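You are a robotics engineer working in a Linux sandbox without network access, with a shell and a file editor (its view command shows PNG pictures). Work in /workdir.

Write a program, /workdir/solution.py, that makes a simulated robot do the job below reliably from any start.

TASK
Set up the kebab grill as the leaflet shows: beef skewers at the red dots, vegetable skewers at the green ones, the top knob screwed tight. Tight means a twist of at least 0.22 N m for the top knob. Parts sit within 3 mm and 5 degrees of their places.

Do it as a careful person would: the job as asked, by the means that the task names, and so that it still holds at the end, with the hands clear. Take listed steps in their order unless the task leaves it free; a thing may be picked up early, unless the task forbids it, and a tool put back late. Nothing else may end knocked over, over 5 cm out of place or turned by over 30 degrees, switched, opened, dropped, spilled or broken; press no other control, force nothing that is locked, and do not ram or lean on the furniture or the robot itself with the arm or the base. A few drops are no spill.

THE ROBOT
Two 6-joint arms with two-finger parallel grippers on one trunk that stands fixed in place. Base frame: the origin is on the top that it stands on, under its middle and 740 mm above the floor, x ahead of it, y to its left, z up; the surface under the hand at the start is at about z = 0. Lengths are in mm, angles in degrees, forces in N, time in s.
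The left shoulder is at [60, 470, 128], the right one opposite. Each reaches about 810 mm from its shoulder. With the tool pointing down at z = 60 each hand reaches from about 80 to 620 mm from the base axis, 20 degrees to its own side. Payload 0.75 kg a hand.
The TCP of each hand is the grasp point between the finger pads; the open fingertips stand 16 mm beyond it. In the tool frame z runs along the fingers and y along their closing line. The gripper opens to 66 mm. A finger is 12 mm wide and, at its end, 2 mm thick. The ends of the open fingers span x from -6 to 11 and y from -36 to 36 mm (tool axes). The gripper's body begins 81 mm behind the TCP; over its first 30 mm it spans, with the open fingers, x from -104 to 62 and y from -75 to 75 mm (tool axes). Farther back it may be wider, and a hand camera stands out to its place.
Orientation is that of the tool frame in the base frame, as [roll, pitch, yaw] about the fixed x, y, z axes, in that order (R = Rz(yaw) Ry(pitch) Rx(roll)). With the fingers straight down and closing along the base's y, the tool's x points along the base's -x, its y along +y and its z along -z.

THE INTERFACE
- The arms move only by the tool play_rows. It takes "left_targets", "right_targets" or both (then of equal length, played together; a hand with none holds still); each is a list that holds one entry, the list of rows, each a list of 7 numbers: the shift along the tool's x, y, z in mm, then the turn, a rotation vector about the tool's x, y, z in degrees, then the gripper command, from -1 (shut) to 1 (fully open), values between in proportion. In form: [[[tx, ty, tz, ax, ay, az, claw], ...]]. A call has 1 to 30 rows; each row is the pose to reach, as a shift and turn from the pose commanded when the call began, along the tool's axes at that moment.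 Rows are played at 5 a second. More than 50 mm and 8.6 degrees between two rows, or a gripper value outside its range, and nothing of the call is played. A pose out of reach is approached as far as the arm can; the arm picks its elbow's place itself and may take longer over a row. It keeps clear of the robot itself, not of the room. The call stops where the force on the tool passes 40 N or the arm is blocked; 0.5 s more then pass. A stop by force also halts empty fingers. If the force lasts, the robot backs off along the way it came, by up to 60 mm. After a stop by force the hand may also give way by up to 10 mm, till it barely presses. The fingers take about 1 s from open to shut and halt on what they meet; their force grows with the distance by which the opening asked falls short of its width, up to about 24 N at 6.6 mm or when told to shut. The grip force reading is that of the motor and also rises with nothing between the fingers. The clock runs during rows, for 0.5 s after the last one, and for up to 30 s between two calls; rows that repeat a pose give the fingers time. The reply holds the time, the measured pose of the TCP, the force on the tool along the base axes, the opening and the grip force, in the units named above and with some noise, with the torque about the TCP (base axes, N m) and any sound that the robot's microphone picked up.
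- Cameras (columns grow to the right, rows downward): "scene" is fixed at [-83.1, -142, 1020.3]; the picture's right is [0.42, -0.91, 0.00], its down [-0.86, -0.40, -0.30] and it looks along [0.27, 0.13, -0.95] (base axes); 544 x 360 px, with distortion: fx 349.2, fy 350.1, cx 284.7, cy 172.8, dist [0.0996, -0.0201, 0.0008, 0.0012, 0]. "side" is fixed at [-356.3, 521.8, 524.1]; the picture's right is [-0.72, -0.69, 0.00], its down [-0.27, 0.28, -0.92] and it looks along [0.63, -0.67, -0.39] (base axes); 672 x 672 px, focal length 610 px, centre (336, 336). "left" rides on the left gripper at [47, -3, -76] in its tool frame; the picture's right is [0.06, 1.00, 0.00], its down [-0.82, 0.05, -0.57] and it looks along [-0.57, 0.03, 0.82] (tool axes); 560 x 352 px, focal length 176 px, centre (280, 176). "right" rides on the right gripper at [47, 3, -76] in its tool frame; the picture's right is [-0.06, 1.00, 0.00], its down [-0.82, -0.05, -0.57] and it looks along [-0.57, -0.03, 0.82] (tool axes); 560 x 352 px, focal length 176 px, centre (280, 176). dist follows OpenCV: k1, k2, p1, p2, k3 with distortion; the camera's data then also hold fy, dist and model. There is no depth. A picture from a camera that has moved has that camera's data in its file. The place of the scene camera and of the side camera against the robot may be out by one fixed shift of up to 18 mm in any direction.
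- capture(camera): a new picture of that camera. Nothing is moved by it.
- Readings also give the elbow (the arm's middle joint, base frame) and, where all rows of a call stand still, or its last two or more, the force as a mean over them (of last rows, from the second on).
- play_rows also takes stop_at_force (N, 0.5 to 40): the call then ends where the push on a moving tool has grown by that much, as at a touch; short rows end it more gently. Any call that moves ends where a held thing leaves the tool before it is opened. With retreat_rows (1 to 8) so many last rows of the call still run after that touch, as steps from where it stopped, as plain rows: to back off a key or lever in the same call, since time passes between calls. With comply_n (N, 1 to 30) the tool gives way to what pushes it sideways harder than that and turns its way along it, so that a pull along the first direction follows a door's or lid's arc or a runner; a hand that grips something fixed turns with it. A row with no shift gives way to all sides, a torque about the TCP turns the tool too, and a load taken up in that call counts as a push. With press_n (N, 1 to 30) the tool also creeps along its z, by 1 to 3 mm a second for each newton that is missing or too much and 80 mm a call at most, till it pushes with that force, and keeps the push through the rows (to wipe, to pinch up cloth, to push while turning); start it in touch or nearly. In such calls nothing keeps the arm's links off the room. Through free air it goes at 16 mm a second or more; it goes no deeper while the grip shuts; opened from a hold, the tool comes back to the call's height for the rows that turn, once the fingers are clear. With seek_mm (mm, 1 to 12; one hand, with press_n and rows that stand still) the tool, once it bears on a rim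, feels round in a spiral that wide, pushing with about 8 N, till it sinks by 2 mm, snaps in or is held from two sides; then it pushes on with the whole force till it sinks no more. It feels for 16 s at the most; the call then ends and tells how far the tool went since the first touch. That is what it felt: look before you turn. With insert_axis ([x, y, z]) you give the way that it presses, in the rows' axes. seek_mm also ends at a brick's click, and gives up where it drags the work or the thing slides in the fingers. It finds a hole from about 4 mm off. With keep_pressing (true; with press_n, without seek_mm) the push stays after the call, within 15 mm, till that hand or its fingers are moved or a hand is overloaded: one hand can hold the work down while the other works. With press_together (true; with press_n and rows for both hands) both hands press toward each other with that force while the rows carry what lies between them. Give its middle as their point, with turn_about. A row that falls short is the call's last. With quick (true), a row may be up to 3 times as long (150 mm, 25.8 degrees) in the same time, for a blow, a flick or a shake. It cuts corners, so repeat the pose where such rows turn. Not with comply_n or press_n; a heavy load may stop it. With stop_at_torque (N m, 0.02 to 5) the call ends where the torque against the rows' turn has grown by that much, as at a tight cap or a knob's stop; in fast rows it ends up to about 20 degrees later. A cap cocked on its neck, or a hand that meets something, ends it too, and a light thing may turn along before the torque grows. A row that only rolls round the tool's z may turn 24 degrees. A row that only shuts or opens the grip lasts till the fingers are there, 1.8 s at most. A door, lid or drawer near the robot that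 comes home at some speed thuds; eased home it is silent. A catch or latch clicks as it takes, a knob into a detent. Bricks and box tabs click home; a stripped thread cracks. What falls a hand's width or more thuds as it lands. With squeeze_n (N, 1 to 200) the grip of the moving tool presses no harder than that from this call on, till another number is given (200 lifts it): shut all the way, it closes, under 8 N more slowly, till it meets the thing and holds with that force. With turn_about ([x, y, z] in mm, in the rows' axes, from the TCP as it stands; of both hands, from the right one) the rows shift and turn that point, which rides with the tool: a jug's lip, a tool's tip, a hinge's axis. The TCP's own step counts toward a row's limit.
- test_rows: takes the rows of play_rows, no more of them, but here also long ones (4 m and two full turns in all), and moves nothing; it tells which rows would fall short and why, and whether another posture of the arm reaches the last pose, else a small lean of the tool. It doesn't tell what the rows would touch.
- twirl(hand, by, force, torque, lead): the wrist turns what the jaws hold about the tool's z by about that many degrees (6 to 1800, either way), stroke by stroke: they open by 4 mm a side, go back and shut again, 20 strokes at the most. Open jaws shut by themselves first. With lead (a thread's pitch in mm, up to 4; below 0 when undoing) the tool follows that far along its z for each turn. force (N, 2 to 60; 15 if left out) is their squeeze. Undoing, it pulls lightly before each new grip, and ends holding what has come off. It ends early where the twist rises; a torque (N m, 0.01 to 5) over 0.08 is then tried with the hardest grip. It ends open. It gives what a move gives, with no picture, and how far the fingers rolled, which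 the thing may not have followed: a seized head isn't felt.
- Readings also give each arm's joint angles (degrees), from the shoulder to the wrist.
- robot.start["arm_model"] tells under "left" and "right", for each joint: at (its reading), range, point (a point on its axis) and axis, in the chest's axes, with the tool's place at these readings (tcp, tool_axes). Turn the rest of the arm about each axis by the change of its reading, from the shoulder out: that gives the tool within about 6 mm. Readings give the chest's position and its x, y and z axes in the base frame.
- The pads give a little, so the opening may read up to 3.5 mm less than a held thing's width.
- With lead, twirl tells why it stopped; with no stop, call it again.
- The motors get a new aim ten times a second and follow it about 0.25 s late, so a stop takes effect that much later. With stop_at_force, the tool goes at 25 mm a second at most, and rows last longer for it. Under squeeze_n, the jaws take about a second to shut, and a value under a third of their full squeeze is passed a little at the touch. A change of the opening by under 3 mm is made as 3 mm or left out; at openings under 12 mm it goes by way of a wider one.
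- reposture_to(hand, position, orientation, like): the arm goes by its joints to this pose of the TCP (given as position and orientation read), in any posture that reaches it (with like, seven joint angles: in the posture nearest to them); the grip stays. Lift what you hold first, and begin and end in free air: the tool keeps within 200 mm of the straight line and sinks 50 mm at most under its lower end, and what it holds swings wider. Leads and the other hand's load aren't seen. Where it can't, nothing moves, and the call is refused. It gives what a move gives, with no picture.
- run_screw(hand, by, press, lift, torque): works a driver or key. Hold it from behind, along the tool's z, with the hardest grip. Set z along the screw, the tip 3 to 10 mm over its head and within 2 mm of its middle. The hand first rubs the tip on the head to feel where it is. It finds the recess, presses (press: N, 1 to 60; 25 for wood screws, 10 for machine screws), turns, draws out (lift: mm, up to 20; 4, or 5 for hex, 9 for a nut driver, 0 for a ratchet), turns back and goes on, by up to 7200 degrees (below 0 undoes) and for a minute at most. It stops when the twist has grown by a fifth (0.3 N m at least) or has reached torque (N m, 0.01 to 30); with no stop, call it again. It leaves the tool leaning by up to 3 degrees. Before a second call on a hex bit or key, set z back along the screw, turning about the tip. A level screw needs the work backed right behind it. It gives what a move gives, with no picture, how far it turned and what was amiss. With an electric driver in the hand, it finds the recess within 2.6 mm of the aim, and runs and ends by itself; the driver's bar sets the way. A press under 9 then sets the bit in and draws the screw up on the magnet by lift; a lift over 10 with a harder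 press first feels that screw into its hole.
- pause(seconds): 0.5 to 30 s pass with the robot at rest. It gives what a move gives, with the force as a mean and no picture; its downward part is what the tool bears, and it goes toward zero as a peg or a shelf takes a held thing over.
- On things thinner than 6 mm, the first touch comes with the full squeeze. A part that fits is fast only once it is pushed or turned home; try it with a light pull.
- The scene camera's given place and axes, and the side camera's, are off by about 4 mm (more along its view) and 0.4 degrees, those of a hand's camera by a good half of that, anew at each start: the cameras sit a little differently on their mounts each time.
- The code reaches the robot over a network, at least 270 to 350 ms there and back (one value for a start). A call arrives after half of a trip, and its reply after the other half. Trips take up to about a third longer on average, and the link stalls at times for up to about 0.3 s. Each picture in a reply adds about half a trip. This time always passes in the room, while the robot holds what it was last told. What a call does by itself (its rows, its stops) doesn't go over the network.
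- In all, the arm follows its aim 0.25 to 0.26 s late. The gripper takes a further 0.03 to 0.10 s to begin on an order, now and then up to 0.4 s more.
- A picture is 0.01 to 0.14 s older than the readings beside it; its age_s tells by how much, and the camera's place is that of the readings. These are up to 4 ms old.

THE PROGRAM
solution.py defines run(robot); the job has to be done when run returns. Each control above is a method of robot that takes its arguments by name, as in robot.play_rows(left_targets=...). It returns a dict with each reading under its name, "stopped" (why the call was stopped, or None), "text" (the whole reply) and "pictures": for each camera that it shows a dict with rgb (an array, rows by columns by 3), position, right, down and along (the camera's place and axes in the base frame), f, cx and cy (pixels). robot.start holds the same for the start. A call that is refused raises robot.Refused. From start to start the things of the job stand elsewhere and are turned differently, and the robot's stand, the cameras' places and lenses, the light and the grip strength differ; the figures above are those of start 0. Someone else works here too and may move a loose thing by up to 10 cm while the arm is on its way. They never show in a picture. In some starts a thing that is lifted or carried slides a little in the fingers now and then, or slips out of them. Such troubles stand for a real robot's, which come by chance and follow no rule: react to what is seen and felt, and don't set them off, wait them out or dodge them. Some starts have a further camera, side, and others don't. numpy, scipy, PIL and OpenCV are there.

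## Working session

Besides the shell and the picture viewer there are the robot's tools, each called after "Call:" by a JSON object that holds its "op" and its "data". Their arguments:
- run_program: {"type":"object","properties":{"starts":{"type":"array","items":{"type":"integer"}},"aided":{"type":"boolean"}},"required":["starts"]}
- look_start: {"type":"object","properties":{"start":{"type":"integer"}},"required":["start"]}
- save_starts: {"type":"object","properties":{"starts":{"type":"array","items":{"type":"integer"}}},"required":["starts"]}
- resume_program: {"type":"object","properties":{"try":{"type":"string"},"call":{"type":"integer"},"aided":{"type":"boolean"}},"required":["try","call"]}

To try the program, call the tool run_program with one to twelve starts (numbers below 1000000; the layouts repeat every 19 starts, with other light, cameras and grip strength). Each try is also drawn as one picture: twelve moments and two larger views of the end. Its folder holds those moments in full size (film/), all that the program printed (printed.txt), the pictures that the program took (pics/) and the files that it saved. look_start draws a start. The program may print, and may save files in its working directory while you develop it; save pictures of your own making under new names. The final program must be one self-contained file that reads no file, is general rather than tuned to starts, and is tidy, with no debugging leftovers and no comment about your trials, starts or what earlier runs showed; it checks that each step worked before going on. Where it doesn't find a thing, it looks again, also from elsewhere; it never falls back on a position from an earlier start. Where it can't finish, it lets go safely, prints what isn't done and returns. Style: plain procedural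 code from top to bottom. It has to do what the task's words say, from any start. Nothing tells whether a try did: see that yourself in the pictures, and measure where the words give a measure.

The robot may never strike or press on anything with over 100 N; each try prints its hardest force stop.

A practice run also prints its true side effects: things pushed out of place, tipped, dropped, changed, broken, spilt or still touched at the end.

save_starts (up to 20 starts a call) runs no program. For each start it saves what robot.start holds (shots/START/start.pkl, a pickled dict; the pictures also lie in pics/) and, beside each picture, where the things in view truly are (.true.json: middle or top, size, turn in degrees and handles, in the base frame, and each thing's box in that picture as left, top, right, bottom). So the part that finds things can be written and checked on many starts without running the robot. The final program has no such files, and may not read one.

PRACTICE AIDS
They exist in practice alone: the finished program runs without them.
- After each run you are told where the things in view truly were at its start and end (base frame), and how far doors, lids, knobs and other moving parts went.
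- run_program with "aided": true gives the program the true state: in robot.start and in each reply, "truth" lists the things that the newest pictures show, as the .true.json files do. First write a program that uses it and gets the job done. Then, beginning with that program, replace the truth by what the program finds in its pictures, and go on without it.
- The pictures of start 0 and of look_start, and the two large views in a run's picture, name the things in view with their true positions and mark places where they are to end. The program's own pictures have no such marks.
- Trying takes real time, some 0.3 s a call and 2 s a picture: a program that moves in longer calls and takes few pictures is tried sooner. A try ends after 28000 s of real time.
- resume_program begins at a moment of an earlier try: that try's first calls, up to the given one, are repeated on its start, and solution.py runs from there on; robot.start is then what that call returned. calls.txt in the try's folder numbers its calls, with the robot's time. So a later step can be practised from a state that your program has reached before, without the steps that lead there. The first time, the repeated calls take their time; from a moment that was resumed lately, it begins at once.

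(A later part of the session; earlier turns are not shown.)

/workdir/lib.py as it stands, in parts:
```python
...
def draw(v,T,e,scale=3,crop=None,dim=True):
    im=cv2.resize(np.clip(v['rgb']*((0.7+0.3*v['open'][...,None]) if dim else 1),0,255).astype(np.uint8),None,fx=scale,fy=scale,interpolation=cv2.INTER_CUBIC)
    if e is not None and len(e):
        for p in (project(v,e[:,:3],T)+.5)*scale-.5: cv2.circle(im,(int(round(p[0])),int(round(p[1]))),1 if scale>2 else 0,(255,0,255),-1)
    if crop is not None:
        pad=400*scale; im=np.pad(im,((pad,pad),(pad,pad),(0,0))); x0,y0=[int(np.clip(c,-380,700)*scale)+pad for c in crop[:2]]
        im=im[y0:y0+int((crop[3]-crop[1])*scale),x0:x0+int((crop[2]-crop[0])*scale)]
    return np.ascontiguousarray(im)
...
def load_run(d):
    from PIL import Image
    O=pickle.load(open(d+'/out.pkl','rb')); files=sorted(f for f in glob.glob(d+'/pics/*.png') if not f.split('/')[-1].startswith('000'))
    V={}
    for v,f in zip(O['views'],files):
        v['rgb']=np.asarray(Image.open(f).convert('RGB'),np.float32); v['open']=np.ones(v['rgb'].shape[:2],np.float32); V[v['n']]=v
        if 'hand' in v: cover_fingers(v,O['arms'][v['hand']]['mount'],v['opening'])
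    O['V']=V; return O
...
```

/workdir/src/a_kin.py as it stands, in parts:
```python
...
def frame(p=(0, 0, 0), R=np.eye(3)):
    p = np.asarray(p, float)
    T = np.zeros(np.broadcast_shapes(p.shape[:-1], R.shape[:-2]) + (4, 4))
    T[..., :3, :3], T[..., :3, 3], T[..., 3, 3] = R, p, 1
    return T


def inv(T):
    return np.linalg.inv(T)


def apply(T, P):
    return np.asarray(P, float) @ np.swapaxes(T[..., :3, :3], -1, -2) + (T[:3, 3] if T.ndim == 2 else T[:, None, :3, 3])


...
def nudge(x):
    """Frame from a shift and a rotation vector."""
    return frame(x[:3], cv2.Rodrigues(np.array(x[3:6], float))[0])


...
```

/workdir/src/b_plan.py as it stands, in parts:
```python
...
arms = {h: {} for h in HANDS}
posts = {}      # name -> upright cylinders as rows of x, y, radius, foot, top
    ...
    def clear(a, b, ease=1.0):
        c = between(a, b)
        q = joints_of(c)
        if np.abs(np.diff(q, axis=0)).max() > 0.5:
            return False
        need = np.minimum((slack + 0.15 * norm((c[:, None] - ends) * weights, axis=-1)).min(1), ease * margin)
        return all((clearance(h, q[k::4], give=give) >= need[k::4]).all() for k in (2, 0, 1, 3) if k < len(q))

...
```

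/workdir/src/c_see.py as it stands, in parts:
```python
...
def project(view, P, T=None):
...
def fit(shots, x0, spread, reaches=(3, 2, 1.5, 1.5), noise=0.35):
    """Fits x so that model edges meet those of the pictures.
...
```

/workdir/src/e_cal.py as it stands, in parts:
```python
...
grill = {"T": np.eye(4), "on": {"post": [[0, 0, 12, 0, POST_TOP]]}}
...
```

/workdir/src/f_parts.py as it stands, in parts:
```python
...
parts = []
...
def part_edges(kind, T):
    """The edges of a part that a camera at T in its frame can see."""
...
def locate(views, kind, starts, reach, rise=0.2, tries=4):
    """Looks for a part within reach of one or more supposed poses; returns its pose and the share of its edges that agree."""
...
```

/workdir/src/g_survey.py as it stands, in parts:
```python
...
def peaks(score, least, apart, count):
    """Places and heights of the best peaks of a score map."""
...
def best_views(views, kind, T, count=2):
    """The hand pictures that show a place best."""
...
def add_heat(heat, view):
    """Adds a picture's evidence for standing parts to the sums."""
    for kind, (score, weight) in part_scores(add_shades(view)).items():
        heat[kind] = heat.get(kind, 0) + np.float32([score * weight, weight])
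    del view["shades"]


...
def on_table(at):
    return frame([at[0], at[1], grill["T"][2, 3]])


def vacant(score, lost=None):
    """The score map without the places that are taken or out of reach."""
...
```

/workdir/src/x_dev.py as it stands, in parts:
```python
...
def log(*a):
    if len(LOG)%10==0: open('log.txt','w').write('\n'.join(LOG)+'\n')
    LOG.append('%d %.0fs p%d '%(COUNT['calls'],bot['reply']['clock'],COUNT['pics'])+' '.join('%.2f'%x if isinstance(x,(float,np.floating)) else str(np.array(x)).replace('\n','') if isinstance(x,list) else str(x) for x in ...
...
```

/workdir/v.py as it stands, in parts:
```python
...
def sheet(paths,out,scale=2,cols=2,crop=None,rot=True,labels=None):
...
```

```bash
cd /workdir && grep -n -E "EVENT|TROUBLE|LOOK FOR|scan|PINCH|PUT|FIND|BASE AT|MOUNT (veg|beef)|stopped" runs/013_start41/log.txt | cut -c1-190 | head -60
```

```text
2:7 13s p1 keys ['stopped', 'text', 'taken', 'truth', 'pictures']
23:53 185s p19 EVENT mid
28:65 219s p21 EVENT drop
29:67 222s p21 TROUBLE induced
31:72 234s p22 LOOK FOR collar 1 [394.6 -97.1   0. ] [((382, -107), 0.71), ((332, -115), 0.23)]
33:74 240s p23 scan [ 382.5 -107.5    0. ] 1.00 [ 375.7 -108.9    3.6] 0.00
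91:156 418s p33 play_rows | stopped in row 8 (left hand): the held thing left the tool; the commanded pose is now the measured one | 
92:156 421s p33 TROUBLE a move was stopped in row 8 (left hand): the held thing left the tool; the commanded pose is now the measured one
94:162 434s p34 LOOK FOR cup 1 [114.1 -78.9   0. ] [((100, -82), 0.83), ((147, -82), 0.15), ((120, -40), 0.12)]
96:164 440s p35 scan [100.  -82.5   0. ] 0.83 [105.7 -79.    3.1] 0.00
113:183 491s p39 EVENT base
114:183 491s p39 EVENT by [-14.2 -26.4   0. ]
124:200 534s p43 FIND BASE [320.  15.   0.] True
128:202 538s p44 BASE AT [317.3  11.7   3.1] 6.22
202:313 743s p62 MOUNT beef skewer 1 5 left 15.49 35.00 under [-12.2   7.1  95.6 -34.8  84.  103.7]
220:343 807s p68 MOUNT beef skewer 3 1 left 21.23 25.00 under [-44.2 -23.9 124.7  -3.   54.3   7. ]
238:367 858s p74 MOUNT beef skewer 2 3 left 18.84 25.00 under [-35.2  -5.3 107.3 -16.5  58.2  41. ]
242:377 877s p76 play_rows | stopped in row 8 (left hand): the held thing left the tool; the commanded pose is now the measured one | 
243:377 880s p76 TROUBLE a move was stopped in row 8 (left hand): the held thing left the tool; the commanded pose is now the measured one
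245:383 891s p77 LOOK FOR beef skewer 2 [348.5 199.9   0. ] []
247:386 898s p78 scan [350.  199.7  15.2] 0.91 [347.5 192.7  15.8] 0.00
248:386 898s p78 MOUNT beef skewer 2 3 left 18.84 25.00 under [-33.8  17.3  77.6 -20.2  99.8 125.4]
266:413 950s p84 MOUNT vegetable skewer 1 4 left 15.29 25.00 under [-50.7 -13.2 115.4   0.4  52.8  -0.8]
292:455 1033s p92 MOUNT vegetable skewer 2 0 left 16.80 25.00 under [-50.6  -8.  110.1  25.   70.9 -77.5]
340:519 1167s p106 TROUBLE the vegetable skewer doesn't go on
343:524 1188s p106 PUT DOWN vegetable skewer 2 90.00 [103.7 273.6  18.1]
345:529 1205s p107 LOOK FOR vegetable skewer 2 [121.4 180.4   0. ] [((122, 207), 0.23)]
347:532 1211s p108 scan [105.2 274.   19.6] 0.76 [116.4 317.7  15.7] 90.02
348:532 1211s p108 MOUNT vegetable skewer 3 0 left 16.80 25.00 under [-34.4  -0.8 102.1  -2.9  53.9   6.8]
377:581 1299s p117 MOUNT vegetable skewer 2 2 left 14.27 45.00 under [-79.9  36.5  88.4   3.8 100.    4.4]
379:586 1317s p118 TROUBLE the vegetable skewer isn't where it was
381:589 1326s p119 LOOK FOR vegetable skewer 2 [124.5 223.1   0. ] [((125, 210), 0.23)]
383:592 1332s p120 scan [116.4 317.7  15.7] 0.00
385:594 1339s p121 scan [125. 210.   0.] 0.80 [112.9 317.8  15.1] 90.08
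386:594 1339s p121 MOUNT vegetable skewer 2 2 left 13.37 45.00 under [-79.6  36.5  88.4   3.2 100.    3.7]
388:597 1352s p122 TROUBLE the vegetable skewer isn't where it was
390:600 1361s p123 LOOK FOR vegetable skewer 2 [122.8 223.3   0. ] [((125, 210), 0.23)]
392:603 1366s p124 scan [112.9 317.8  15.1] 0.80 [106.1 312.2  14.6] 90.21
393:603 1366s p124 MOUNT vegetable skewer 2 2 left 12.10 45.00 under [-78.7  37.6  86.8   1.9 100.8   2.2]
395:606 1375s p125 TROUBLE the vegetable skewer isn't where it was
397:608 1382s p126 LOOK FOR vegetable skewer 2 [120.5 218.3   0. ] [((125, 210), 0.23)]
399:611 1388s p127 scan [106.1 312.2  14.6] 0.93 [111.5 315.5  13.8] 90.20
400:611 1388s p127 MOUNT vegetable skewer 2 2 left 11.36 45.00 under [-79.5  37.2  87.7   3.  100.2   3.4]
428:653 1478s p135 MOUNT vegetable skewer 1 4 right 19.48 25.00 under [ 58.1   9.   80.4   9.8  67.5 -23.8]
443:676 1530s p139 EVENT lift
447:685 1547s p141 EVENT drop
448:687 1551s p141 TROUBLE induced
450:693 1568s p142 LOOK FOR star 1 [579.4 144.2   0. ] [((437, 345), 0.37), ((580, 140), 0.17)]
452:696 1576s p143 scan [437.5 345.    0. ] 0.34 [467.  491.7   3.1] 0.00
454:698 1583s p144 scan [579.5 145.3   4.2] 0.86 [578.  144.6   4.2] 0.00
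527:863 2020s p160 play_rows | stopped in row 3 (left hand): the torque grew by the amount asked; the commanded pose is now the measured one | 
```

```bash
cd /workdir && cat lib.py v.py && ls runs/013_start41/pics | sed -n '180,200p'
```

```text
import glob,pickle,sys,time
exec(''.join(open(f).read() for f in sorted(glob.glob('/workdir/src/[a-h]_*.py'))))
from v import sheet
np.set_printoptions(precision=2,suppress=True,linewidth=200)
def draw(v,T,e,scale=3,crop=None,dim=True):
    im=cv2.resize(np.clip(v['rgb']*((0.7+0.3*v['open'][...,None]) if dim else 1),0,255).astype(np.uint8),None,fx=scale,fy=scale,interpolation=cv2.INTER_CUBIC)
    if e is not None and len(e):
        for p in (project(v,e[:,:3],T)+.5)*scale-.5: cv2.circle(im,(int(round(p[0])),int(round(p[1]))),1 if scale>2 else 0,(255,0,255),-1)
    if crop is not None:
        pad=400*scale; im=np.pad(im,((pad,pad),(pad,pad),(0,0))); x0,y0=[int(np.clip(c,-380,700)*scale)+pad for c in crop[:2]]
        im=im[y0:y0+int((crop[3]-crop[1])*scale),x0:x0+int((crop[2]-crop[0])*scale)]
    return np.ascontiguousarray(im)
def load_out(d):
    O=pickle.load(open(d+'/out.pkl','rb'))
    for v in O.get('views',[]): v['rgb']=v['rgb'].astype(np.float32); v['open']=v['open'].astype(np.float32)
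    return O
def load_run(d):
    from PIL import Image
    O=pickle.load(open(d+'/out.pkl','rb')); files=sorted(f for f in glob.glob(d+'/pics/*.png') if not f.split('/')[-1].startswith('000'))
    V={}
    for v,f in zip(O['views'],files):
        v['rgb']=np.asarray(Image.open(f).convert('RGB'),np.float32); v['open']=np.ones(v['rgb'].shape[:2],np.float32); V[v['n']]=v
        if 'hand' in v: cover_fingers(v,O['arms'][v['hand']]['mount'],v['opening'])
    O['V']=V; return O
def held_pic(v,scale=2,crop=(140,20,420,300),G='G1'):
    if G in v:
        C=v[G]@inv(v['holder'])@v['T']; return draw(v,C,np.vstack([part_edges(v['kind'],C),v.get('food',np.zeros((0,12)))]),scale,crop,False)
    return draw(v,None,None,scale,crop,False)
posts['mast']=np.array([[0,0,55,0,110.]])
import sys
from PIL import Image, ImageDraw
def sheet(paths,out,scale=2,cols=2,crop=None,rot=True,labels=None):
    ims=[]
    for k,p in enumerate(paths):
        im=Image.open(p).convert('RGB') if isinstance(p,str) else Image.fromarray(p)
        c=crop[k] if isinstance(crop,list) else crop
        if c: im=im.crop(c)
        if rot and (not isinstance(p,str) or 'left' in p or 'right' in p): im=im.rotate(180)
        im=im.resize((int(im.width*scale),int(im.height*scale)),Image.BICUBIC)
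        ImageDraw.Draw(im).text((3,3),labels[k] if labels else (p.split('/')[-1] if isinstance(p,str) else str(k)),fill=(255,255,0),font_size=14)
        ims.append(im)
    w=max(i.width for i in ims);h=max(i.height for i in ims)
    W=Image.new('RGB',(w*min(cols,len(ims)),h*((len(ims)+cols-1)//cols)))
    for i,im in enumerate(ims): W.paste(im,((i%cols)*w,(i//cols)*h))
    W.save(out)
471_left.png
479_left.json
479_left.png
481_right.json
481_right.png
488_right.json
488_right.png
492_left.json
492_left.png
500_left.json
500_left.png
508_left.json
508_left.png
513_left.json
513_left.png
515_left.json
515_left.png
521_left.json
521_left.png
524_right.json
524_right.png
```

```bash
cd /workdir && sed -n '292,345p' runs/013_start41/log.txt | cut -c1-150 | grep -v "note None"
```

```text
455 1033s p92 MOUNT vegetable skewer 2 0 left 16.80 25.00 under [-50.6  -8.  110.1  25.   70.9 -77.5]
459 1044s p93 locate vegetable skewer 2 0.88 [-4.6 -1.  -0. ]
461 1046s p94 locate vegetable skewer 2 0.95 [0.8 0.5 0.1]
464 1052s p94 shut [-0.4  0.7 -1. ] 8.70 22.10
465 1054s p94 bring True 17.18 [-53.4  23.9  50.3  -4.5  81.   10.2]
467 1060s p95 base 1.00 19 [ 0.3 -0.6  0.1 -0.1]
469 1069s p95 peer right 1.00 214.73 [ 0.9 -0.5  0. ] 0.10
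470 1069s p96 side 0.36 -12.10 12.00 rod -1.34 -8.06 square 0.53
471 1072s p96   at 33.00 [-0.5  0.7 31.9] [ 4.7 -5.5  1.3]
476 1078s p96   at 16.00 [ 0.2  0.3 15. ] [ 3.3 -5.2  0.7]
477 1080s p96   at 4.50 [ 3.3  1.5 12.6] [ 3.4 -3.4  5.4]
478 1082s p96   at 42.00 [ 2.  -1.8 42. ] [-3.8  5.1 -3.2]
479 1082s p97 base 0.95 19 [ 0.2 -0.   0.   0. ]
481 1096s p97 peer right 0.75 189.57 [ 0.9 -0.3  0.3] 0.26
482 1096s p98 side 0.57 -16.13 10.50 rod 0.05 -12.70 square 0.64
483 1101s p98   at 33.00 [ 0.7 -2.  31.7] [ 2.9 -4.7  1.7]
485 1104s p98   at 16.00 [ 2.1  1.6 23.1] [ 3.  -4.7  3.9]
486 1106s p98   at 42.00 [ 1.7  1.1 42.8] [-2.8  3.7 -3.3]
487 1106s p99 base 0.00 2 [0. 0. 0. 0.]
490 1122s p99 peer right 1.00 190.92 [ 1.  -0.2  0.2] 0.33
491 1122s p100 side 0.63 -17.13 3.00 rod -0.07 -13.10 square 0.71
492 1126s p100   at 33.00 [-0.1  0.7 31.5] [ 2.7 -4.2  0.4]
494 1129s p100   at 16.00 [ 3.2  2.4 23.1] [ 2.4 -4.3  3.2]
495 1131s p100   at 42.00 [ 0.8  0.6 44. ] [-3.   3.6 -2.3]
496 1131s p101 base 0.00 0 [0. 0. 0. 0.]
497 1134s p101 peer right 1.00 151.43 [ 0.9 -0.4 -0.1] 0.22
498 1134s p102 side 0.47 -12.10 9.00 rod 2.24 -9.07 square 0.66
499 1138s p102   at 33.00 [-0.6  0.2 32.7] [ 3.3 -4.9  0.1]
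500 1140s p102   at 16.00 [ 8.8  4.9 31.6] [-0.3 -1.5 10.3]
501 1142s p102   at 42.00 [ 0.   0.5 46.7] [-0.4  0.7 -1.7]
502 1142s p103 base 0.00 0 [0. 0. 0. 0.]
503 1145s p103 peer right 1.00 221.17 [ 0.9 -0.4 -0. ] 0.18
504 1145s p104 side 0.56 -5.04 0.00 rod 0.26 -8.06 square 0.63
505 1148s p104   at 33.00 [-1.5  0.6 38.1] [ 1.1 -1.   0.4]
508 1152s p104   at 16.00 [10.1  2.9 31.3] [ 1.1 -2.2 11.2]
509 1154s p104   at 42.00 [ 2.1  0.3 41.2] [ 0.1 -0.5 -1.9]
510 1154s p105 base 0.00 0 [0. 0. 0. 0.]
511 1156s p105 peer right 1.00 236.31 [ 0.8 -0.5  0.2] 0.10
512 1156s p106 side 0.56 -5.04 -4.50 rod 2.07 -3.83 square 0.51
513 1159s p106   at 33.00 [ 2.1 -1.  33. ] [ 3.5 -2.8  1.1]
518 1165s p106   at 16.00 [ 9.2  5.8 30.8] [-0.1 -1.4  9.6]
519 1167s p106   at 42.00 [-0.8  2.3 42.1] [-2.7  3.2 -2.7]
519 1167s p106 TROUBLE the vegetable skewer doesn't go on
519 1167s p106 CHECKPOINT trouble
522 1178s p106 bring True 12.77 [-79.   36.   78.6   0.8 111.    1.1]
524 1188s p106 PUT DOWN vegetable skewer 2 90.00 [103.7 273.6  18.1]
525 1192s p106   at 0.00 [-1.9  1.  -0.1] [-0.5  0.2  1.1]
529 1205s p107 LOOK FOR vegetable skewer 2 [121.4 180.4   0. ] [((122, 207), 0.23)]
```

```bash
cd /workdir && cat > t79.py <<'E'
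from lib import *
O=load_run('runs/013_start41'); V=O['V']
ims=[];lab=[]
for n in (96,98,100,102,104,106):
    v=V[n]; C=v['G1']@inv(v['holder'])@v['T']
    e=np.zeros((20,12)); e[:,2]=np.linspace(0,190,20)
    c=project(v,np.array([0,0,70.]),C)
    ims.append(draw(v,C,e,2,(c[0]-110,c[1]-110,c[0]+110,c[1]+110),False)); lab.append(str(n))
sheet(ims,'view/a.png',1,3,rot=False,labels=lab)
for n in (95,96,98,100,102,104,106):
    t=[t for t in O['truth'][n] if 'skewer' in t['name'] and t['centre'][2]>160]
    print(n,[(x['centre'],x['tilt']) for x in t])
E
python t79.py
```

```text
95 [([381.0, 18.0, 173.0], 2)]
96 [([381.0, 18.0, 174.0], 2)]
98 [([378.0, 18.0, 173.0], 4)]
100 [([381.0, 19.0, 164.0], 5)]
102 [([383.0, 18.0, 165.0], 4)]
104 []
106 []
```

View /workdir/view/a.png

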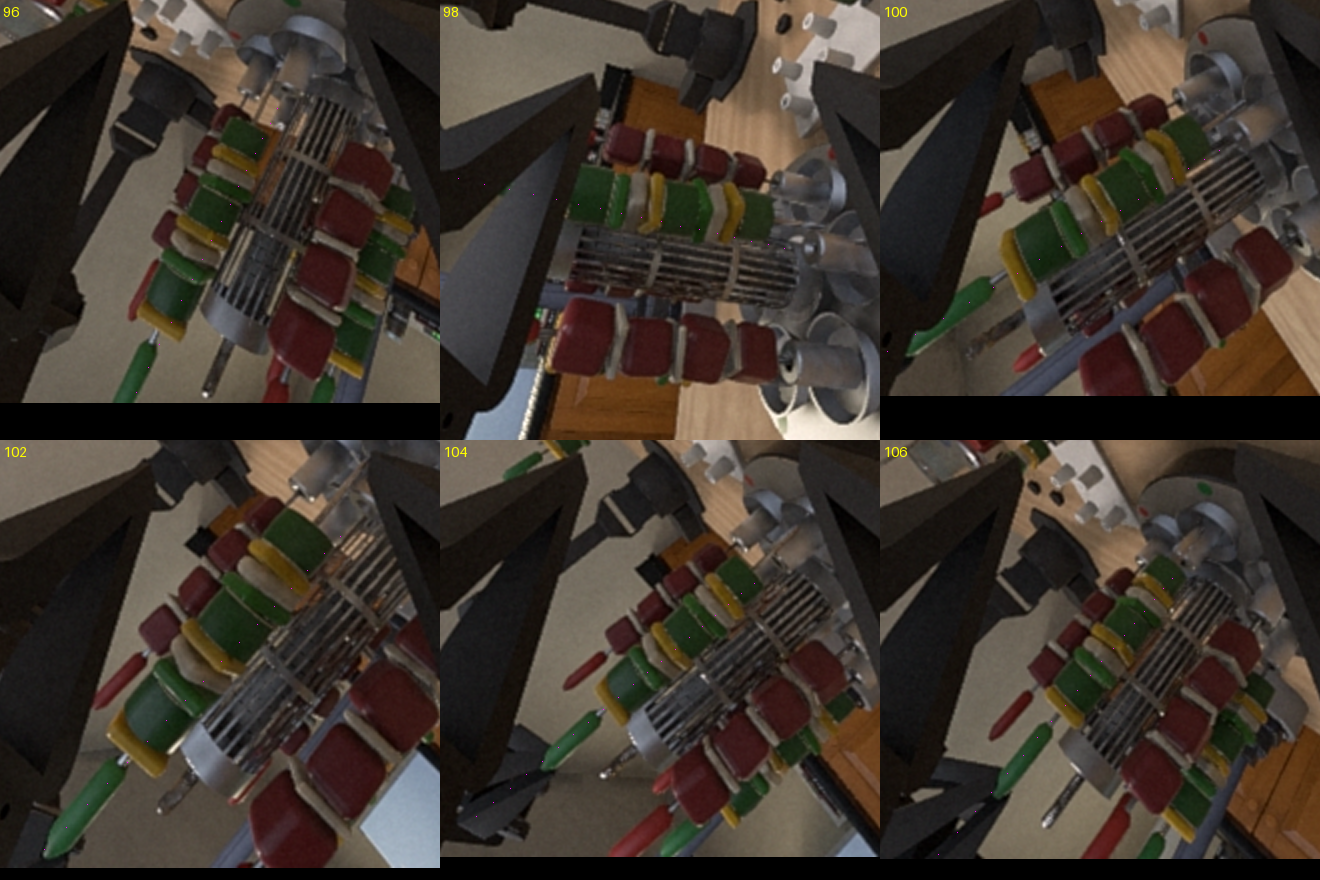

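```bash
cd /workdir && cat > t80.py <<'E'
from lib import *
O=load_run('runs/013_start41'); V=O['V']
ims=[];lab=[]
T=[p for p in pickle.loads(O['states'][sorted(k for k in O['states'] if k<=581)[-1]])['parts'] if p['name']=='vegetable skewer 2'][0]['T']
for n in (108,118,121,122,127,128):
    v=V[n]; C=inv(T)@v['T']
    ims.append(draw(v,C,part_edges('vegetable skewer',C),1,None,True)); lab.append(str(n))
    print(n,[(x['centre'],x['tilt']) for x in O['truth'][n] if 'skewer' in x['name'] and x['centre'][2]<60], apply(T,[0,0,95]))
sheet(ims,'view/a.png',1.15,2,rot=False,labels=lab)
E
python t80.py; grep -E "scan|LOOK|EVENT" runs/013_start29/log.txt | head -14 | cut -c1-150
```

```text
108 [([124.0, 225.0, 13.0], 90)] [124.5  223.06  15.68]
118 [([124.0, 225.0, 13.0], 90)] [124.5  223.06  15.68]
121 [([124.0, 225.0, 13.0], 90)] [124.5  223.06  15.68]
122 [([124.0, 225.0, 13.0], 90)] [124.5  223.06  15.68]
127 [([124.0, 225.0, 13.0], 90)] [124.5  223.06  15.68]
128 [([124.0, 225.0, 13.0], 90)] [124.5  223.06  15.68]
58 190s p21 LOOK FOR collar 1 [ 420.1 -231.1    0. ] [((422, -302), 0.68), ((395, -260), 0.09), ((372, -310), 0.08)]
60 196s p22 scan [ 422.5 -302.5    0. ] 0.89 [ 414.8 -307.5    1. ] 0.00
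88 257s p26 EVENT bring
100 288s p28 EVENT drop
110 311s p30 LOOK FOR guard 1 [246.7  83.9   0. ] []
112 317s p31 scan [247.7  83.9  57.6] 0.61 [ 167.1 -111.8   21.7] 89.21
114 325s p32 scan [246.7  83.9   0. ] 0.66 [ 256.9 -136.1   15.7] 86.17
124 362s p34 LOOK FOR guard 1 [ 182.7 -101.6    0. ] []
126 367s p35 scan [108.5 -67.   26.7] 0.28 [112.  -72.   28.7] 94.86
128 373s p36 scan [ 182.7 -101.6    0. ] 0.22 [204.7 -74.4   0.6] 0.00
130 376s p37 scan [108.5 -67.   26.7] 0.25 [111.2 -64.8  28.7] 96.19
132 381s p38 scan [ 182.7 -101.6    0. ] 0.40 [ 279.5 -117.9   12.5] 85.45
134 387s p39 scan [ 110. -160.    0.] 0.25 [ 117.  -136.3    0.6] 0.00
136 394s p40 scan [ 290. -160.    0.] 0.24 [ 264.1 -228.7    0.6] 0.00
```

View /workdir/view/a.png

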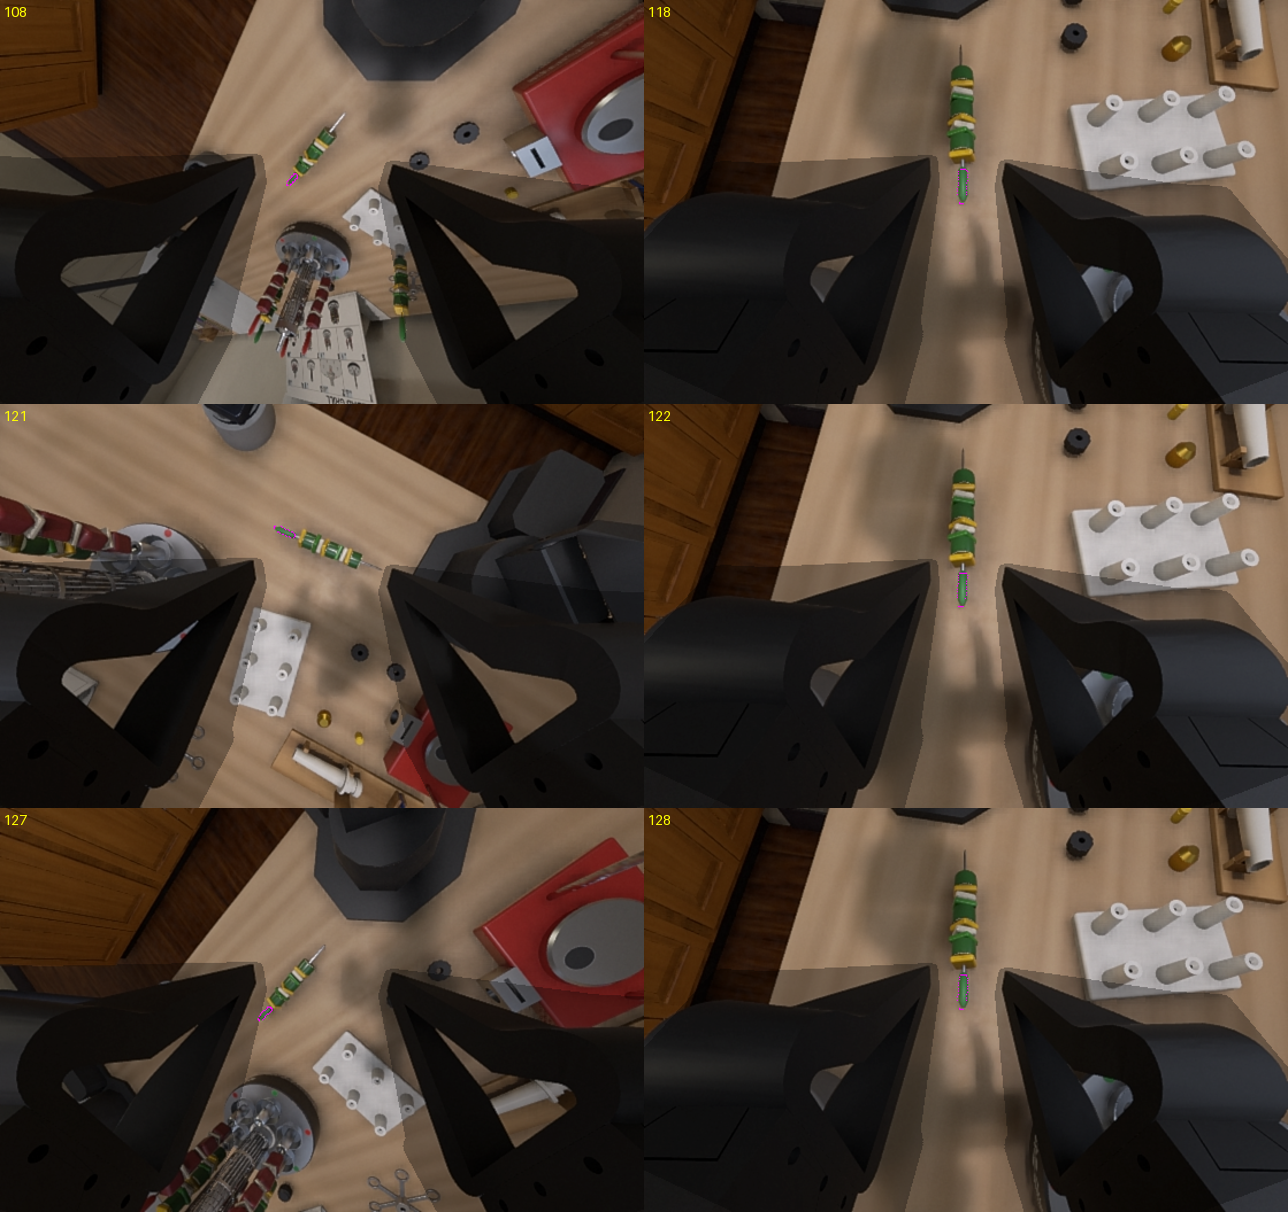

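```bash
cd /workdir && cat > t81.py <<'E'
from lib import *
O=load_run('runs/013_start41'); V=O['V']
S=pickle.loads(O['states'][sorted(k for k in O['states'] if k<=581)[-1]]); T=[p for p in S['parts'] if p['name']=='vegetable skewer 2'][0]['T']
posts.update(S['posts']); print(locate([V[118]],'vegetable skewer',T,22)[1]); posts.pop('vegetable skewer 2'); print(locate([V[118]],'vegetable skewer',T,22)[1])
O=load_run('runs/013_start29'); V=O['V']
ims=[];lab=[]
for n in (29,31,32,33):
    v=V[n]
    ims.append(draw(v,None,None,1,None,False)); lab.append(str(n))
    print(n,[(x['centre'],x['tilt']) for x in O['truth'][n] if 'guard' in x['name']])
sheet(ims,'view/a.png',1.15,2,rot=False,labels=lab)
E
python t81.py
```

```text
0.0
1.0
29 [([240.0, 86.0, 146.0], 2)]
31 [([240.0, 86.0, 146.0], 2)]
32 [([240.0, 86.0, 146.0], 2)]
33 [([240.0, 86.0, 146.0], 2)]
```

View /workdir/view/a.png

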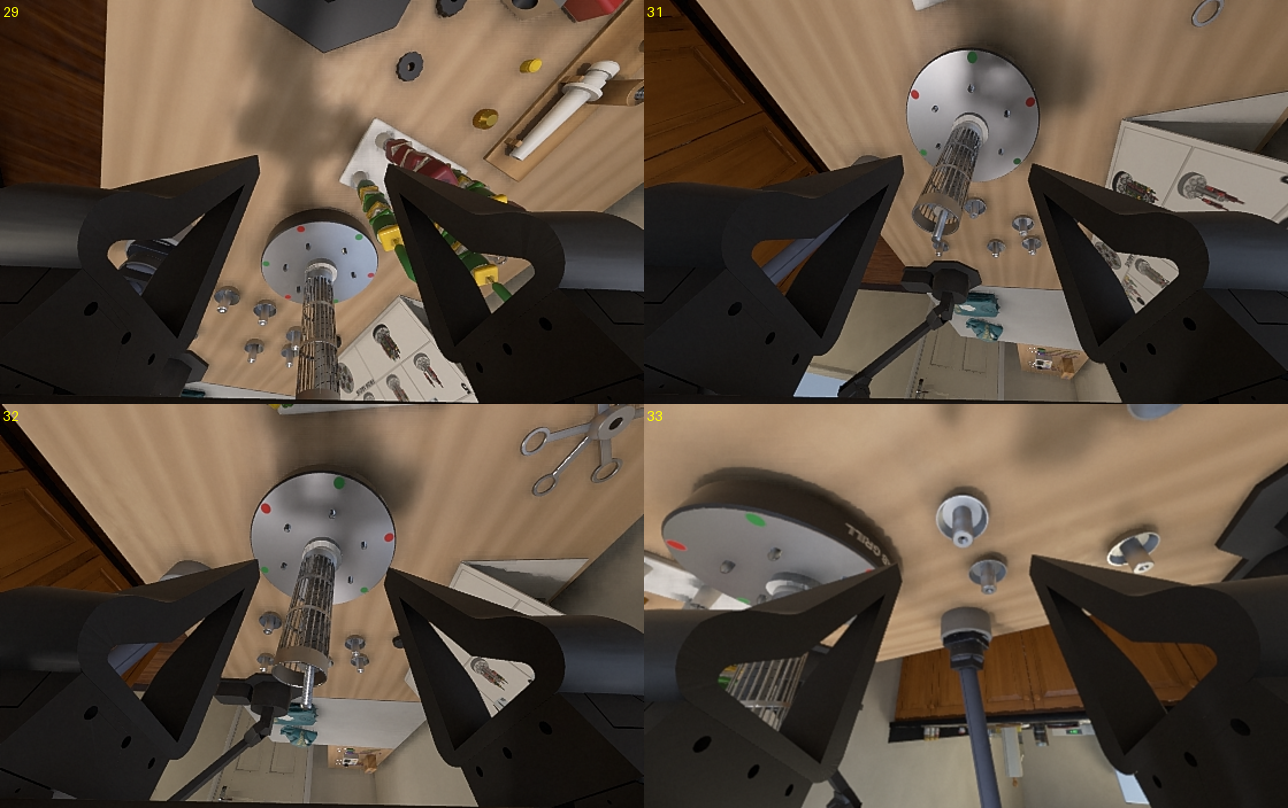

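```bash
cd /workdir && cat > t82.py <<'E'
from lib import *
ims=[];lab=[]
for s,ns in ((35,(69,82)),(43,(None,)),(44,(None,))):
    d='runs/013_start%d'%s; O=load_run(d); V=O['V']
    L=[l for l in open(d+'/log.txt').read().split('\n') if any(k in l for k in('scan','PINCH','TROUBLE','EVENT','LOOK FOR'))]
    if s!=35:
        k=[i for i,l in enumerate(L) if 'EVENT bring' in l][0]
        print('\n'.join(l[:130] for l in L[k:k+17])); print()
        sc=[int(l.split()[2][1:]) for l in L[k:] if ' scan ' in l]; ns=(sc[1],sc[-1])
    for n in ns:
        ims.append(draw(V[n],None,None,1,None,False)); lab.append('%d p%d'%(s,n))
sheet(ims,'view/a.png',1.15,2,rot=False,labels=lab)
E
python t82.py
```

```text
122 351s p28 EVENT bring
135 393s p30 EVENT drop
137 397s p30 TROUBLE induced
145 416s p32 LOOK FOR cup 3 [307.8  36.6   0. ] []
147 423s p33 scan [307.8  35.3  44.9] 0.69 [308.3  35.1  44.7] 0.00
193 518s p41 EVENT bring
207 559s p43 EVENT drop
209 562s p43 TROUBLE induced
219 588s p45 LOOK FOR cup 2 [215.8 -12.6   0. ] []
221 595s p46 scan [215.8 -11.6  44.9] 0.69 [ 292.1 -182.5   -0.1] 0.00
268 694s p54 TROUBLE a cup is still to be found
276 716s p56 LOOK FOR cup 6 [278.7  -1.3   0. ] [((162, 45), 0.07)]
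279 722s p57 scan [280.    0.   -0.1] 0.63 [303.9 -10.   66.4] 74.09
279 722s p57 PINCH cup 6 left 50 0 -7.32
279 722s p57 TROUBLE there is no room to take the cup
285 746s p59 LOOK FOR cup 6 [287.5   0.7   0. ] [((165, 47), 0.1)]
287 752s p60 scan [303.9 -10.   66.4] 0.88 [280.2  -7.1  82.5] 177.52

684 1631s p136 EVENT bring
699 1671s p138 EVENT drop
701 1674s p138 TROUBLE induced
710 1697s p140 LOOK FOR knob 1 [237.4  10.    0. ] [((382, 350), 0.14), ((220, -110), 0.09), ((455, 345), 0.06)]
712 1704s p141 scan [236.3   9.9 241.9] 0.35 [240.4  10.3 241.6] 0.00
715 1717s p142 scan [382.5 350.    0. ] 0.60 [385.3 368.   16.1] 91.68
718 1729s p143 scan [ 220. -110.    0.] 0.71 [206.2 -76.7  17.3] 91.85
718 1729s p143 PINCH knob 1 right 50 0 3.28
722 1748s p144 TROUBLE there is no way to the knob
731 1776s p146 LOOK FOR knob 1 [199.5 -88.9   0. ] [((222, -110), 0.11), ((382, 350), 0.09)]
731 1776s p146 scan [203.1 -77.6  18.3] 0.00
733 1781s p147 scan [ 222.5 -110.     0. ] 0.61 [193.5 -71.2  17.4] 91.38
736 1793s p148 scan [382.5 350.    0. ] 0.58 [380.7 342.9  14.6] 87.38
737 1801s p148 scan [199.5 -88.9   0. ] 0.00
737 1801s p148 scan [203.1 -77.6  18.3] 0.00
739 1807s p149 scan [ 222.5 -110.     0. ] 0.80 [273.4 -73.4  16.3] 89.75
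742 1818s p150 TROUBLE the knob isn't where it was
```

View /workdir/view/a.png

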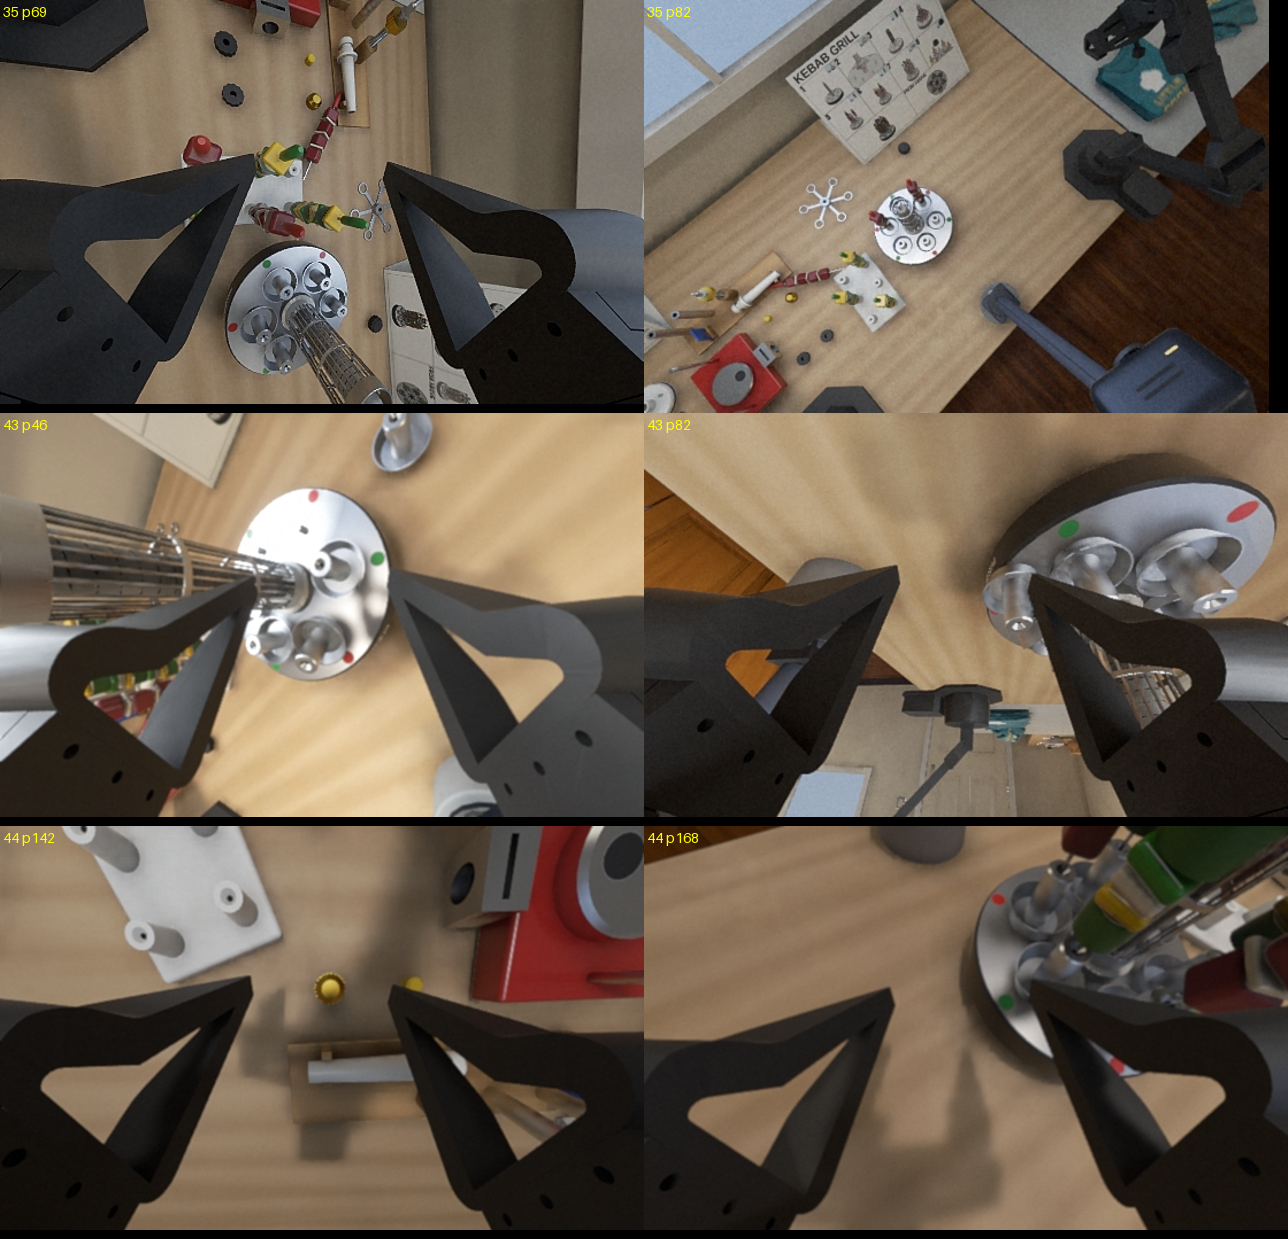

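```bash
cd /workdir && for d in runs/012_start* runs/013_start*; do echo "$d $(grep -h ' survey ' $d/log.txt | grep -o 'cu[0-9-]' | wc -l) $(grep -h ' survey ' $d/log.txt | grep -o -E '(kn|st|gu|co)[0-9-]' | wc -l) $(grep -h doubt $d/log.txt | cut -d' ' -f5- | tr -s ' ' | tr '\n' ';')"; done; grep -h ' survey ' runs/013_start{20,43}/log.txt; grep -A4 "still to be found" runs/013_start20/log.txt | cut -c1-150
```

```text
runs/012_start0 6 4 
runs/012_start21 6 4 
runs/012_start23 6 4 guard 0.53 0.74 [ 195.2 -127.8 2. ];
runs/012_start25 6 4 
runs/012_start27 6 4 
runs/012_start32 6 4 
runs/012_start33 6 4 
runs/012_start36 6 4 
runs/012_start49 6 4 
runs/013_start20 5 4 guard 0.54 0.61 [297.1 -73.5 -1.2];cup 0.23 0.22 [ 503. -344.6 -1.1];
runs/013_start26 6 4 
runs/013_start29 6 4 
runs/013_start34 6 4 
runs/013_start35 6 4 cup 0.59 0.88 [ 166.1 -366.3 -1.1];
runs/013_start38 6 4 
runs/013_start41 6 4 collar 0.47 0.87 [ 481.3 -200.4 3.1];
runs/013_start43 5 4 cup 0.28 0.13 [ 555.3 -402.9 -0.1];cup 0.25 0.37 [567.9 -26.3 -0.1];
runs/013_start44 6 4 cup 0.83 0.67 [ 123.2 -259. -0.1];cup 0.73 0.65 [ 219.1 -291.2 -0. ];cup 0.64 0.64 [ 409.6 -350.9 -0. ];
57 214s p20 survey be278,286 be343,345 be219,351 ve216,289 ve281,348 ve340,283 st501,257 gu297,-73 co416,-186 cu90,-82 cu192,-273 cu112,-184 cu302,-266 cu302,-153 kn404,20
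61 228s p20 survey be426,278 be399,194 be315,221 ve370,250 ve454,223 ve343,166 st605,173 gu457,-37 co453,-253 cu319,-266 cu379,-171 cu204,-193 cu176,-290 cu248,-273 kn472,-181
263 668s p52 TROUBLE a cup is still to be found
263 668s p52 CHECKPOINT trouble
268 684s p53 LOOK FOR cup 6 [280.   0.   0.] [((235, -102), 0.12)]
270 688s p53 scan [280.    0.   -1.1] 0.00
271 692s p53 peer right 1.00 200.38 [-0.3 -0.4  0.9] 1.00
```

```bash
cd /workdir && cat > t83.py <<'E'
from lib import *
for s,miss in ((20,(211,-90)),(43,(290,-184))):
    d='runs/013_start%d'%s; O=load_run(d); V=O['V']
    S=pickle.loads(O['states'][min(O['states'])]); posts.clear(); posts.update(S['posts']); grill.update(S['grill']); arms.update(S['arms'])
    parts[:]=[p for p in S['parts'] if p['kind'] not in('cup','knob')]
    for p in S['parts']:
        if p['kind'] in('cup','knob'): posts.pop(p['name'])
    views=[v for n,v in V.items() if n<=20 and 'sight' in v and v['sight'] is not None]
    scene=[v for n,v in V.items() if n<=20 and 'hand' not in v][-1]
    heat={}
    for v in [scene]+views: add_heat(heat,v)
    H=vacant(heat['cup'][0]/(heat['cup'][1]+.2))
    for at,height in peaks(H,.15,40,12):
        shown=best_views(views,'cup',on_table(at)); T,share=locate(shown,'cup',on_table(at),12) if shown else (on_table(at),0)
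        print(s,at[:2],'%.2f'%height,[v['n'] for v in shown],'%.2f'%share,T[:2,3])
E
python t83.py
```

```text
20 [ 92.5 -82.5] 0.83 [16, 10] 0.69 [ 90.91 -82.59]
20 [217.5 -90. ] 0.80 [14, 16] 0.62 [213.82 -90.28]
20 [ 115. -185.] 0.75 [16, 8] 0.66 [ 112.35 -184.37]
20 [ 197.5 -272.5] 0.67 [8, 3] 0.84 [ 192.58 -273.03]
20 [ 305. -155.] 0.66 [15, 5] 0.71 [ 301.9  -154.42]
20 [ 307.5 -265. ] 0.64 [12, 5] 0.71 [ 302.41 -266.04]
20 [502.5  25. ] 0.33 [10, 4] 0.25 [499.77  25.51]
20 [412.5   7.5] 0.24 [13, 10] 0.28 [411.67  20.01]
20 [ 512.5 -357.5] 0.23 [12, 2] 0.29 [ 503.96 -361.66]
20 [497.5 -45. ] 0.23 [10, 13] 0.39 [499.13 -56.76]
20 [427.5 505. ] 0.21 [14] 0.49 [415.83 518.11]
20 [250. 315.] 0.20 [4, 11] 0.20 [258.53 306.22]
43 [ 380.  -172.5] 0.89 [16, 14] 0.70 [ 379.57 -171.69]
43 [ 292.5 -185. ] 0.87 [16, 10] 0.55 [ 292.72 -181.59]
43 [ 320.  -267.5] 0.85 [16, 10] 0.76 [ 319.82 -266.99]
43 [ 202.5 -195. ] 0.85 [11, 15] 0.70 [ 204.28 -193.27]
43 [ 247.5 -275. ] 0.80 [10, 11] 0.66 [ 248.45 -273.58]
43 [ 172.5 -292.5] 0.80 [11, 15] 0.65 [ 176.28 -290.72]
43 [ 687.5 -465. ] 0.29 [13, 2] 0.32 [ 697.32 -478.33]
43 [ 557.5 -412.5] 0.28 [13, 4] 0.27 [ 544.51 -403.01]
43 [565.  -27.5] 0.25 [7, 15] 0.21 [557.91 -23.7 ]
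43 [310. 485.] 0.22 [5, 12] 0.46 [307.9  473.24]
43 [462.5 455. ] 0.21 [3, 5] 0.44 [463.68 455.66]
43 [ 480. -170.] 0.21 [12, 13] 0.35 [ 474.05 -172.29]
```

```bash
cd /workdir && cat > t84.py <<'E'
import glob,re
for d in sorted(glob.glob('runs/01[0-3]_start*')):
    try: L=open(d+'/log.txt').read().split('\n')
    except: continue
    out=[]; first=False
    for l in L:
        w=l.split()
        if len(w)<5: continue
        if w[3]=='MOUNT': first=True; name=w[4]
        nums=[float(x) for x in re.findall(r'-?\d+\.?\d*',' '.join(w[4:]))]
        if w[3]=='hold' and first:
            first=False
            if abs(nums[3])>3.5 or abs(nums[5])>9 or nums[0]<.5: out.append('%s sh%.2f x%.0f z%.0f p%.0f'%(name,nums[0],nums[1],nums[3],nums[5]))
        if w[3]=='side' and first:
            first=False
            if abs(nums[2])>5 or abs(nums[1])>12 or nums[0]<.45: out.append('%s sh%.2f sw%.0f z%.0f'%(name,*nums[:3]))
        if 'left the tool' in l and w[3]=='TROUBLE': out.append('OUT:'+name)
        if "isn't in the fingers" in l: out.append('GONE:'+name)
    if out: print(d[5:],'; '.join(out))
E
python t84.py
```

```text
010_start41 OUT:guard
010_start47 knob sh0.51 x-1 z5 p-0
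012_start0 OUT:cup
012_start21 OUT:cup
012_start27 vegetable sh0.45 sw-0 z-6
012_start33 OUT:guard; OUT:cup; vegetable sh0.71 sw-2 z-6
013_start34 cup sh0.89 x2 z-4 p6; beef sh0.30 sw-60 z-2; knob sh0.39 x1 z3 p0; knob sh0.49 x2 z0 p-2; knob sh0.45 x1 z1 p-2
013_start35 cup sh0.80 x1 z-13 p13
013_start41 OUT:cup; OUT:beef; vegetable sh0.36 sw-12 z12
013_start44 cup sh0.76 x1 z-6 p5; OUT:beef; vegetable sh0.63 sw-4 z-6
```

```bash
cd /workdir && cat > t85.py <<'E'
from lib import *
def log(*a): pass
for d in sys.argv[1:]:
    O=load_run(d); V=O['V']; arms.update(O['arms'])
    L=open(d+'/log.txt').read().split('\n'); out=[]
    call_of={}
    for l in L:
        w=l.split()
        if len(w)>3 and w[0].isdigit(): call_of.setdefault(int(w[2][1:]),int(w[0]))
    for n,v in V.items():
        if v.get('side'):
            S=pickle.loads(O['states'][max(k for k in O['states'] if k<call_of[n])]); grill.update(S['grill'])
            r=[]
            for sh in (0,12,30):
                B=frame([sh*.8,sh*.6,0])@grill['T']
                u,_,share,count=fit([(v,lambda u: inv(B@nudge(np.r_[u[:3],0,0,u[3]]))@v['T'],base_edges)],np.zeros(4),[.8,.8,.4,.005]); r.append('%.2f'%share)
            out.append('%d:%s'%(count,'/'.join(x[1:] for x in r)))
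    print(d[-2:],' '.join(out[::2]))
    own=[]; name=None
    for l in L:
        w=l.split()
        if len(w)>4 and w[3]=='MOUNT': name=w[4][:2]
        if len(w)>4 and w[3]=='base' and name in('be','ve','st','kn'): own.append('%s%s:%s'%(name,w[5],w[4][1:]))
    print('   own',' '.join(own[:20]))
E
python t85.py runs/012_start{0,23,32,49} runs/013_start{26,38}
```

```text
t0 81:.61/.07/.12 78:.81/.11/.12 95:.83/.11/.12 76:.89/.12/.13 70:.84/.05/.00 65:.80/.22/.12
   own be0:.00 be7:.71 be60:.90 be87:.75 be52:.94 be71:.99 ve20:.00 ve41:.83 ve40:.88 ve40:.93 ve19:.89 ve35:.66 ve37:.76 ve13:.85 ve48:.88 be59:.88 st5:.00 st22:.86 kn0:.00 kn0:.00
23 62:.69/.00/.00 61:.80/.11/.07 80:.90/.02/.04 78:.81/.04/.03 74:.80/.16/.05 58:.71/.09/.00
   own be29:.72 be97:.72 be24:.92 be57:.65 be58:.67 be58:.67 be18:.94 be26:.92 ve20:.95 ve39:.82 ve34:.00 ve61:.80 ve35:.97 ve54:.96 be60:.97 st5:.00 st7:.00 kn0:.00 kn0:.00
32 59:.77/.00/.00 92:.65/.04/.03 89:.75/.07/.04 38:.69/.10/.00 56:.83/.00/.00 0:.00/.00/.00 101:.89/.10/.09
   own be18:.00 be32:.88 be66:.92 be89:.85 be20:.80 be82:.77 ve1:.00 ve16:.94 ve10:.80 ve9:.78 ve55:.91 ve35:.00 ve55:.95 be61:.00 st7:.00 st4:.00 kn0:.00 kn0:.00
49 77:.61/.18/.09 76:.82/.14/.13 59:.69/.09/.10 103:.78/.12/.11 56:.72/.00/.00 111:.81/.15/.13
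   own be17:.00 be29:.66 be30:.80 be78:.73 be38:.84 be77:.83 be84:.81 be80:.85 ve20:.00 ve41:.85 ve19:.00 ve34:.62 ve26:.96 ve52:.92 be60:.95 st5:.00 st5:.00 st7:.00 st6:.00 kn0:.00
26 102:.64/.07/.08 81:.62/.09/.10 84:.93/.10/.11 109:.80/.05/.09 58:.91/.22/.16 58:.73/.00/.02 22:.73/.09/.00
   own be17:.94 be15:.00 be29:.76 be27:.85 be57:.81 be61:.95 be96:.95 ve19:.00 ve39:.79 ve18:.78 ve37:.78 ve35:.00 ve47:.98 st9:.33 st4:.00 kn0:.00 kn0:.00
38 108:.83/.10/.14 89:.78/.04/.06 111:.83/.09/.16 32:.85/.21/.25 85:.80/.04/.00 112:.87/.09/.08
   own be0:.00 be4:.00 be53:.81 be77:.75 be52:.98 be70:.91 ve19:.00 ve39:.82 ve39:.74 ve40:.85 ve19:.84 ve36:.56 ve12:.00 ve47:.89 st14:.79 st18:.83 kn0:.00 kn0:.00
```

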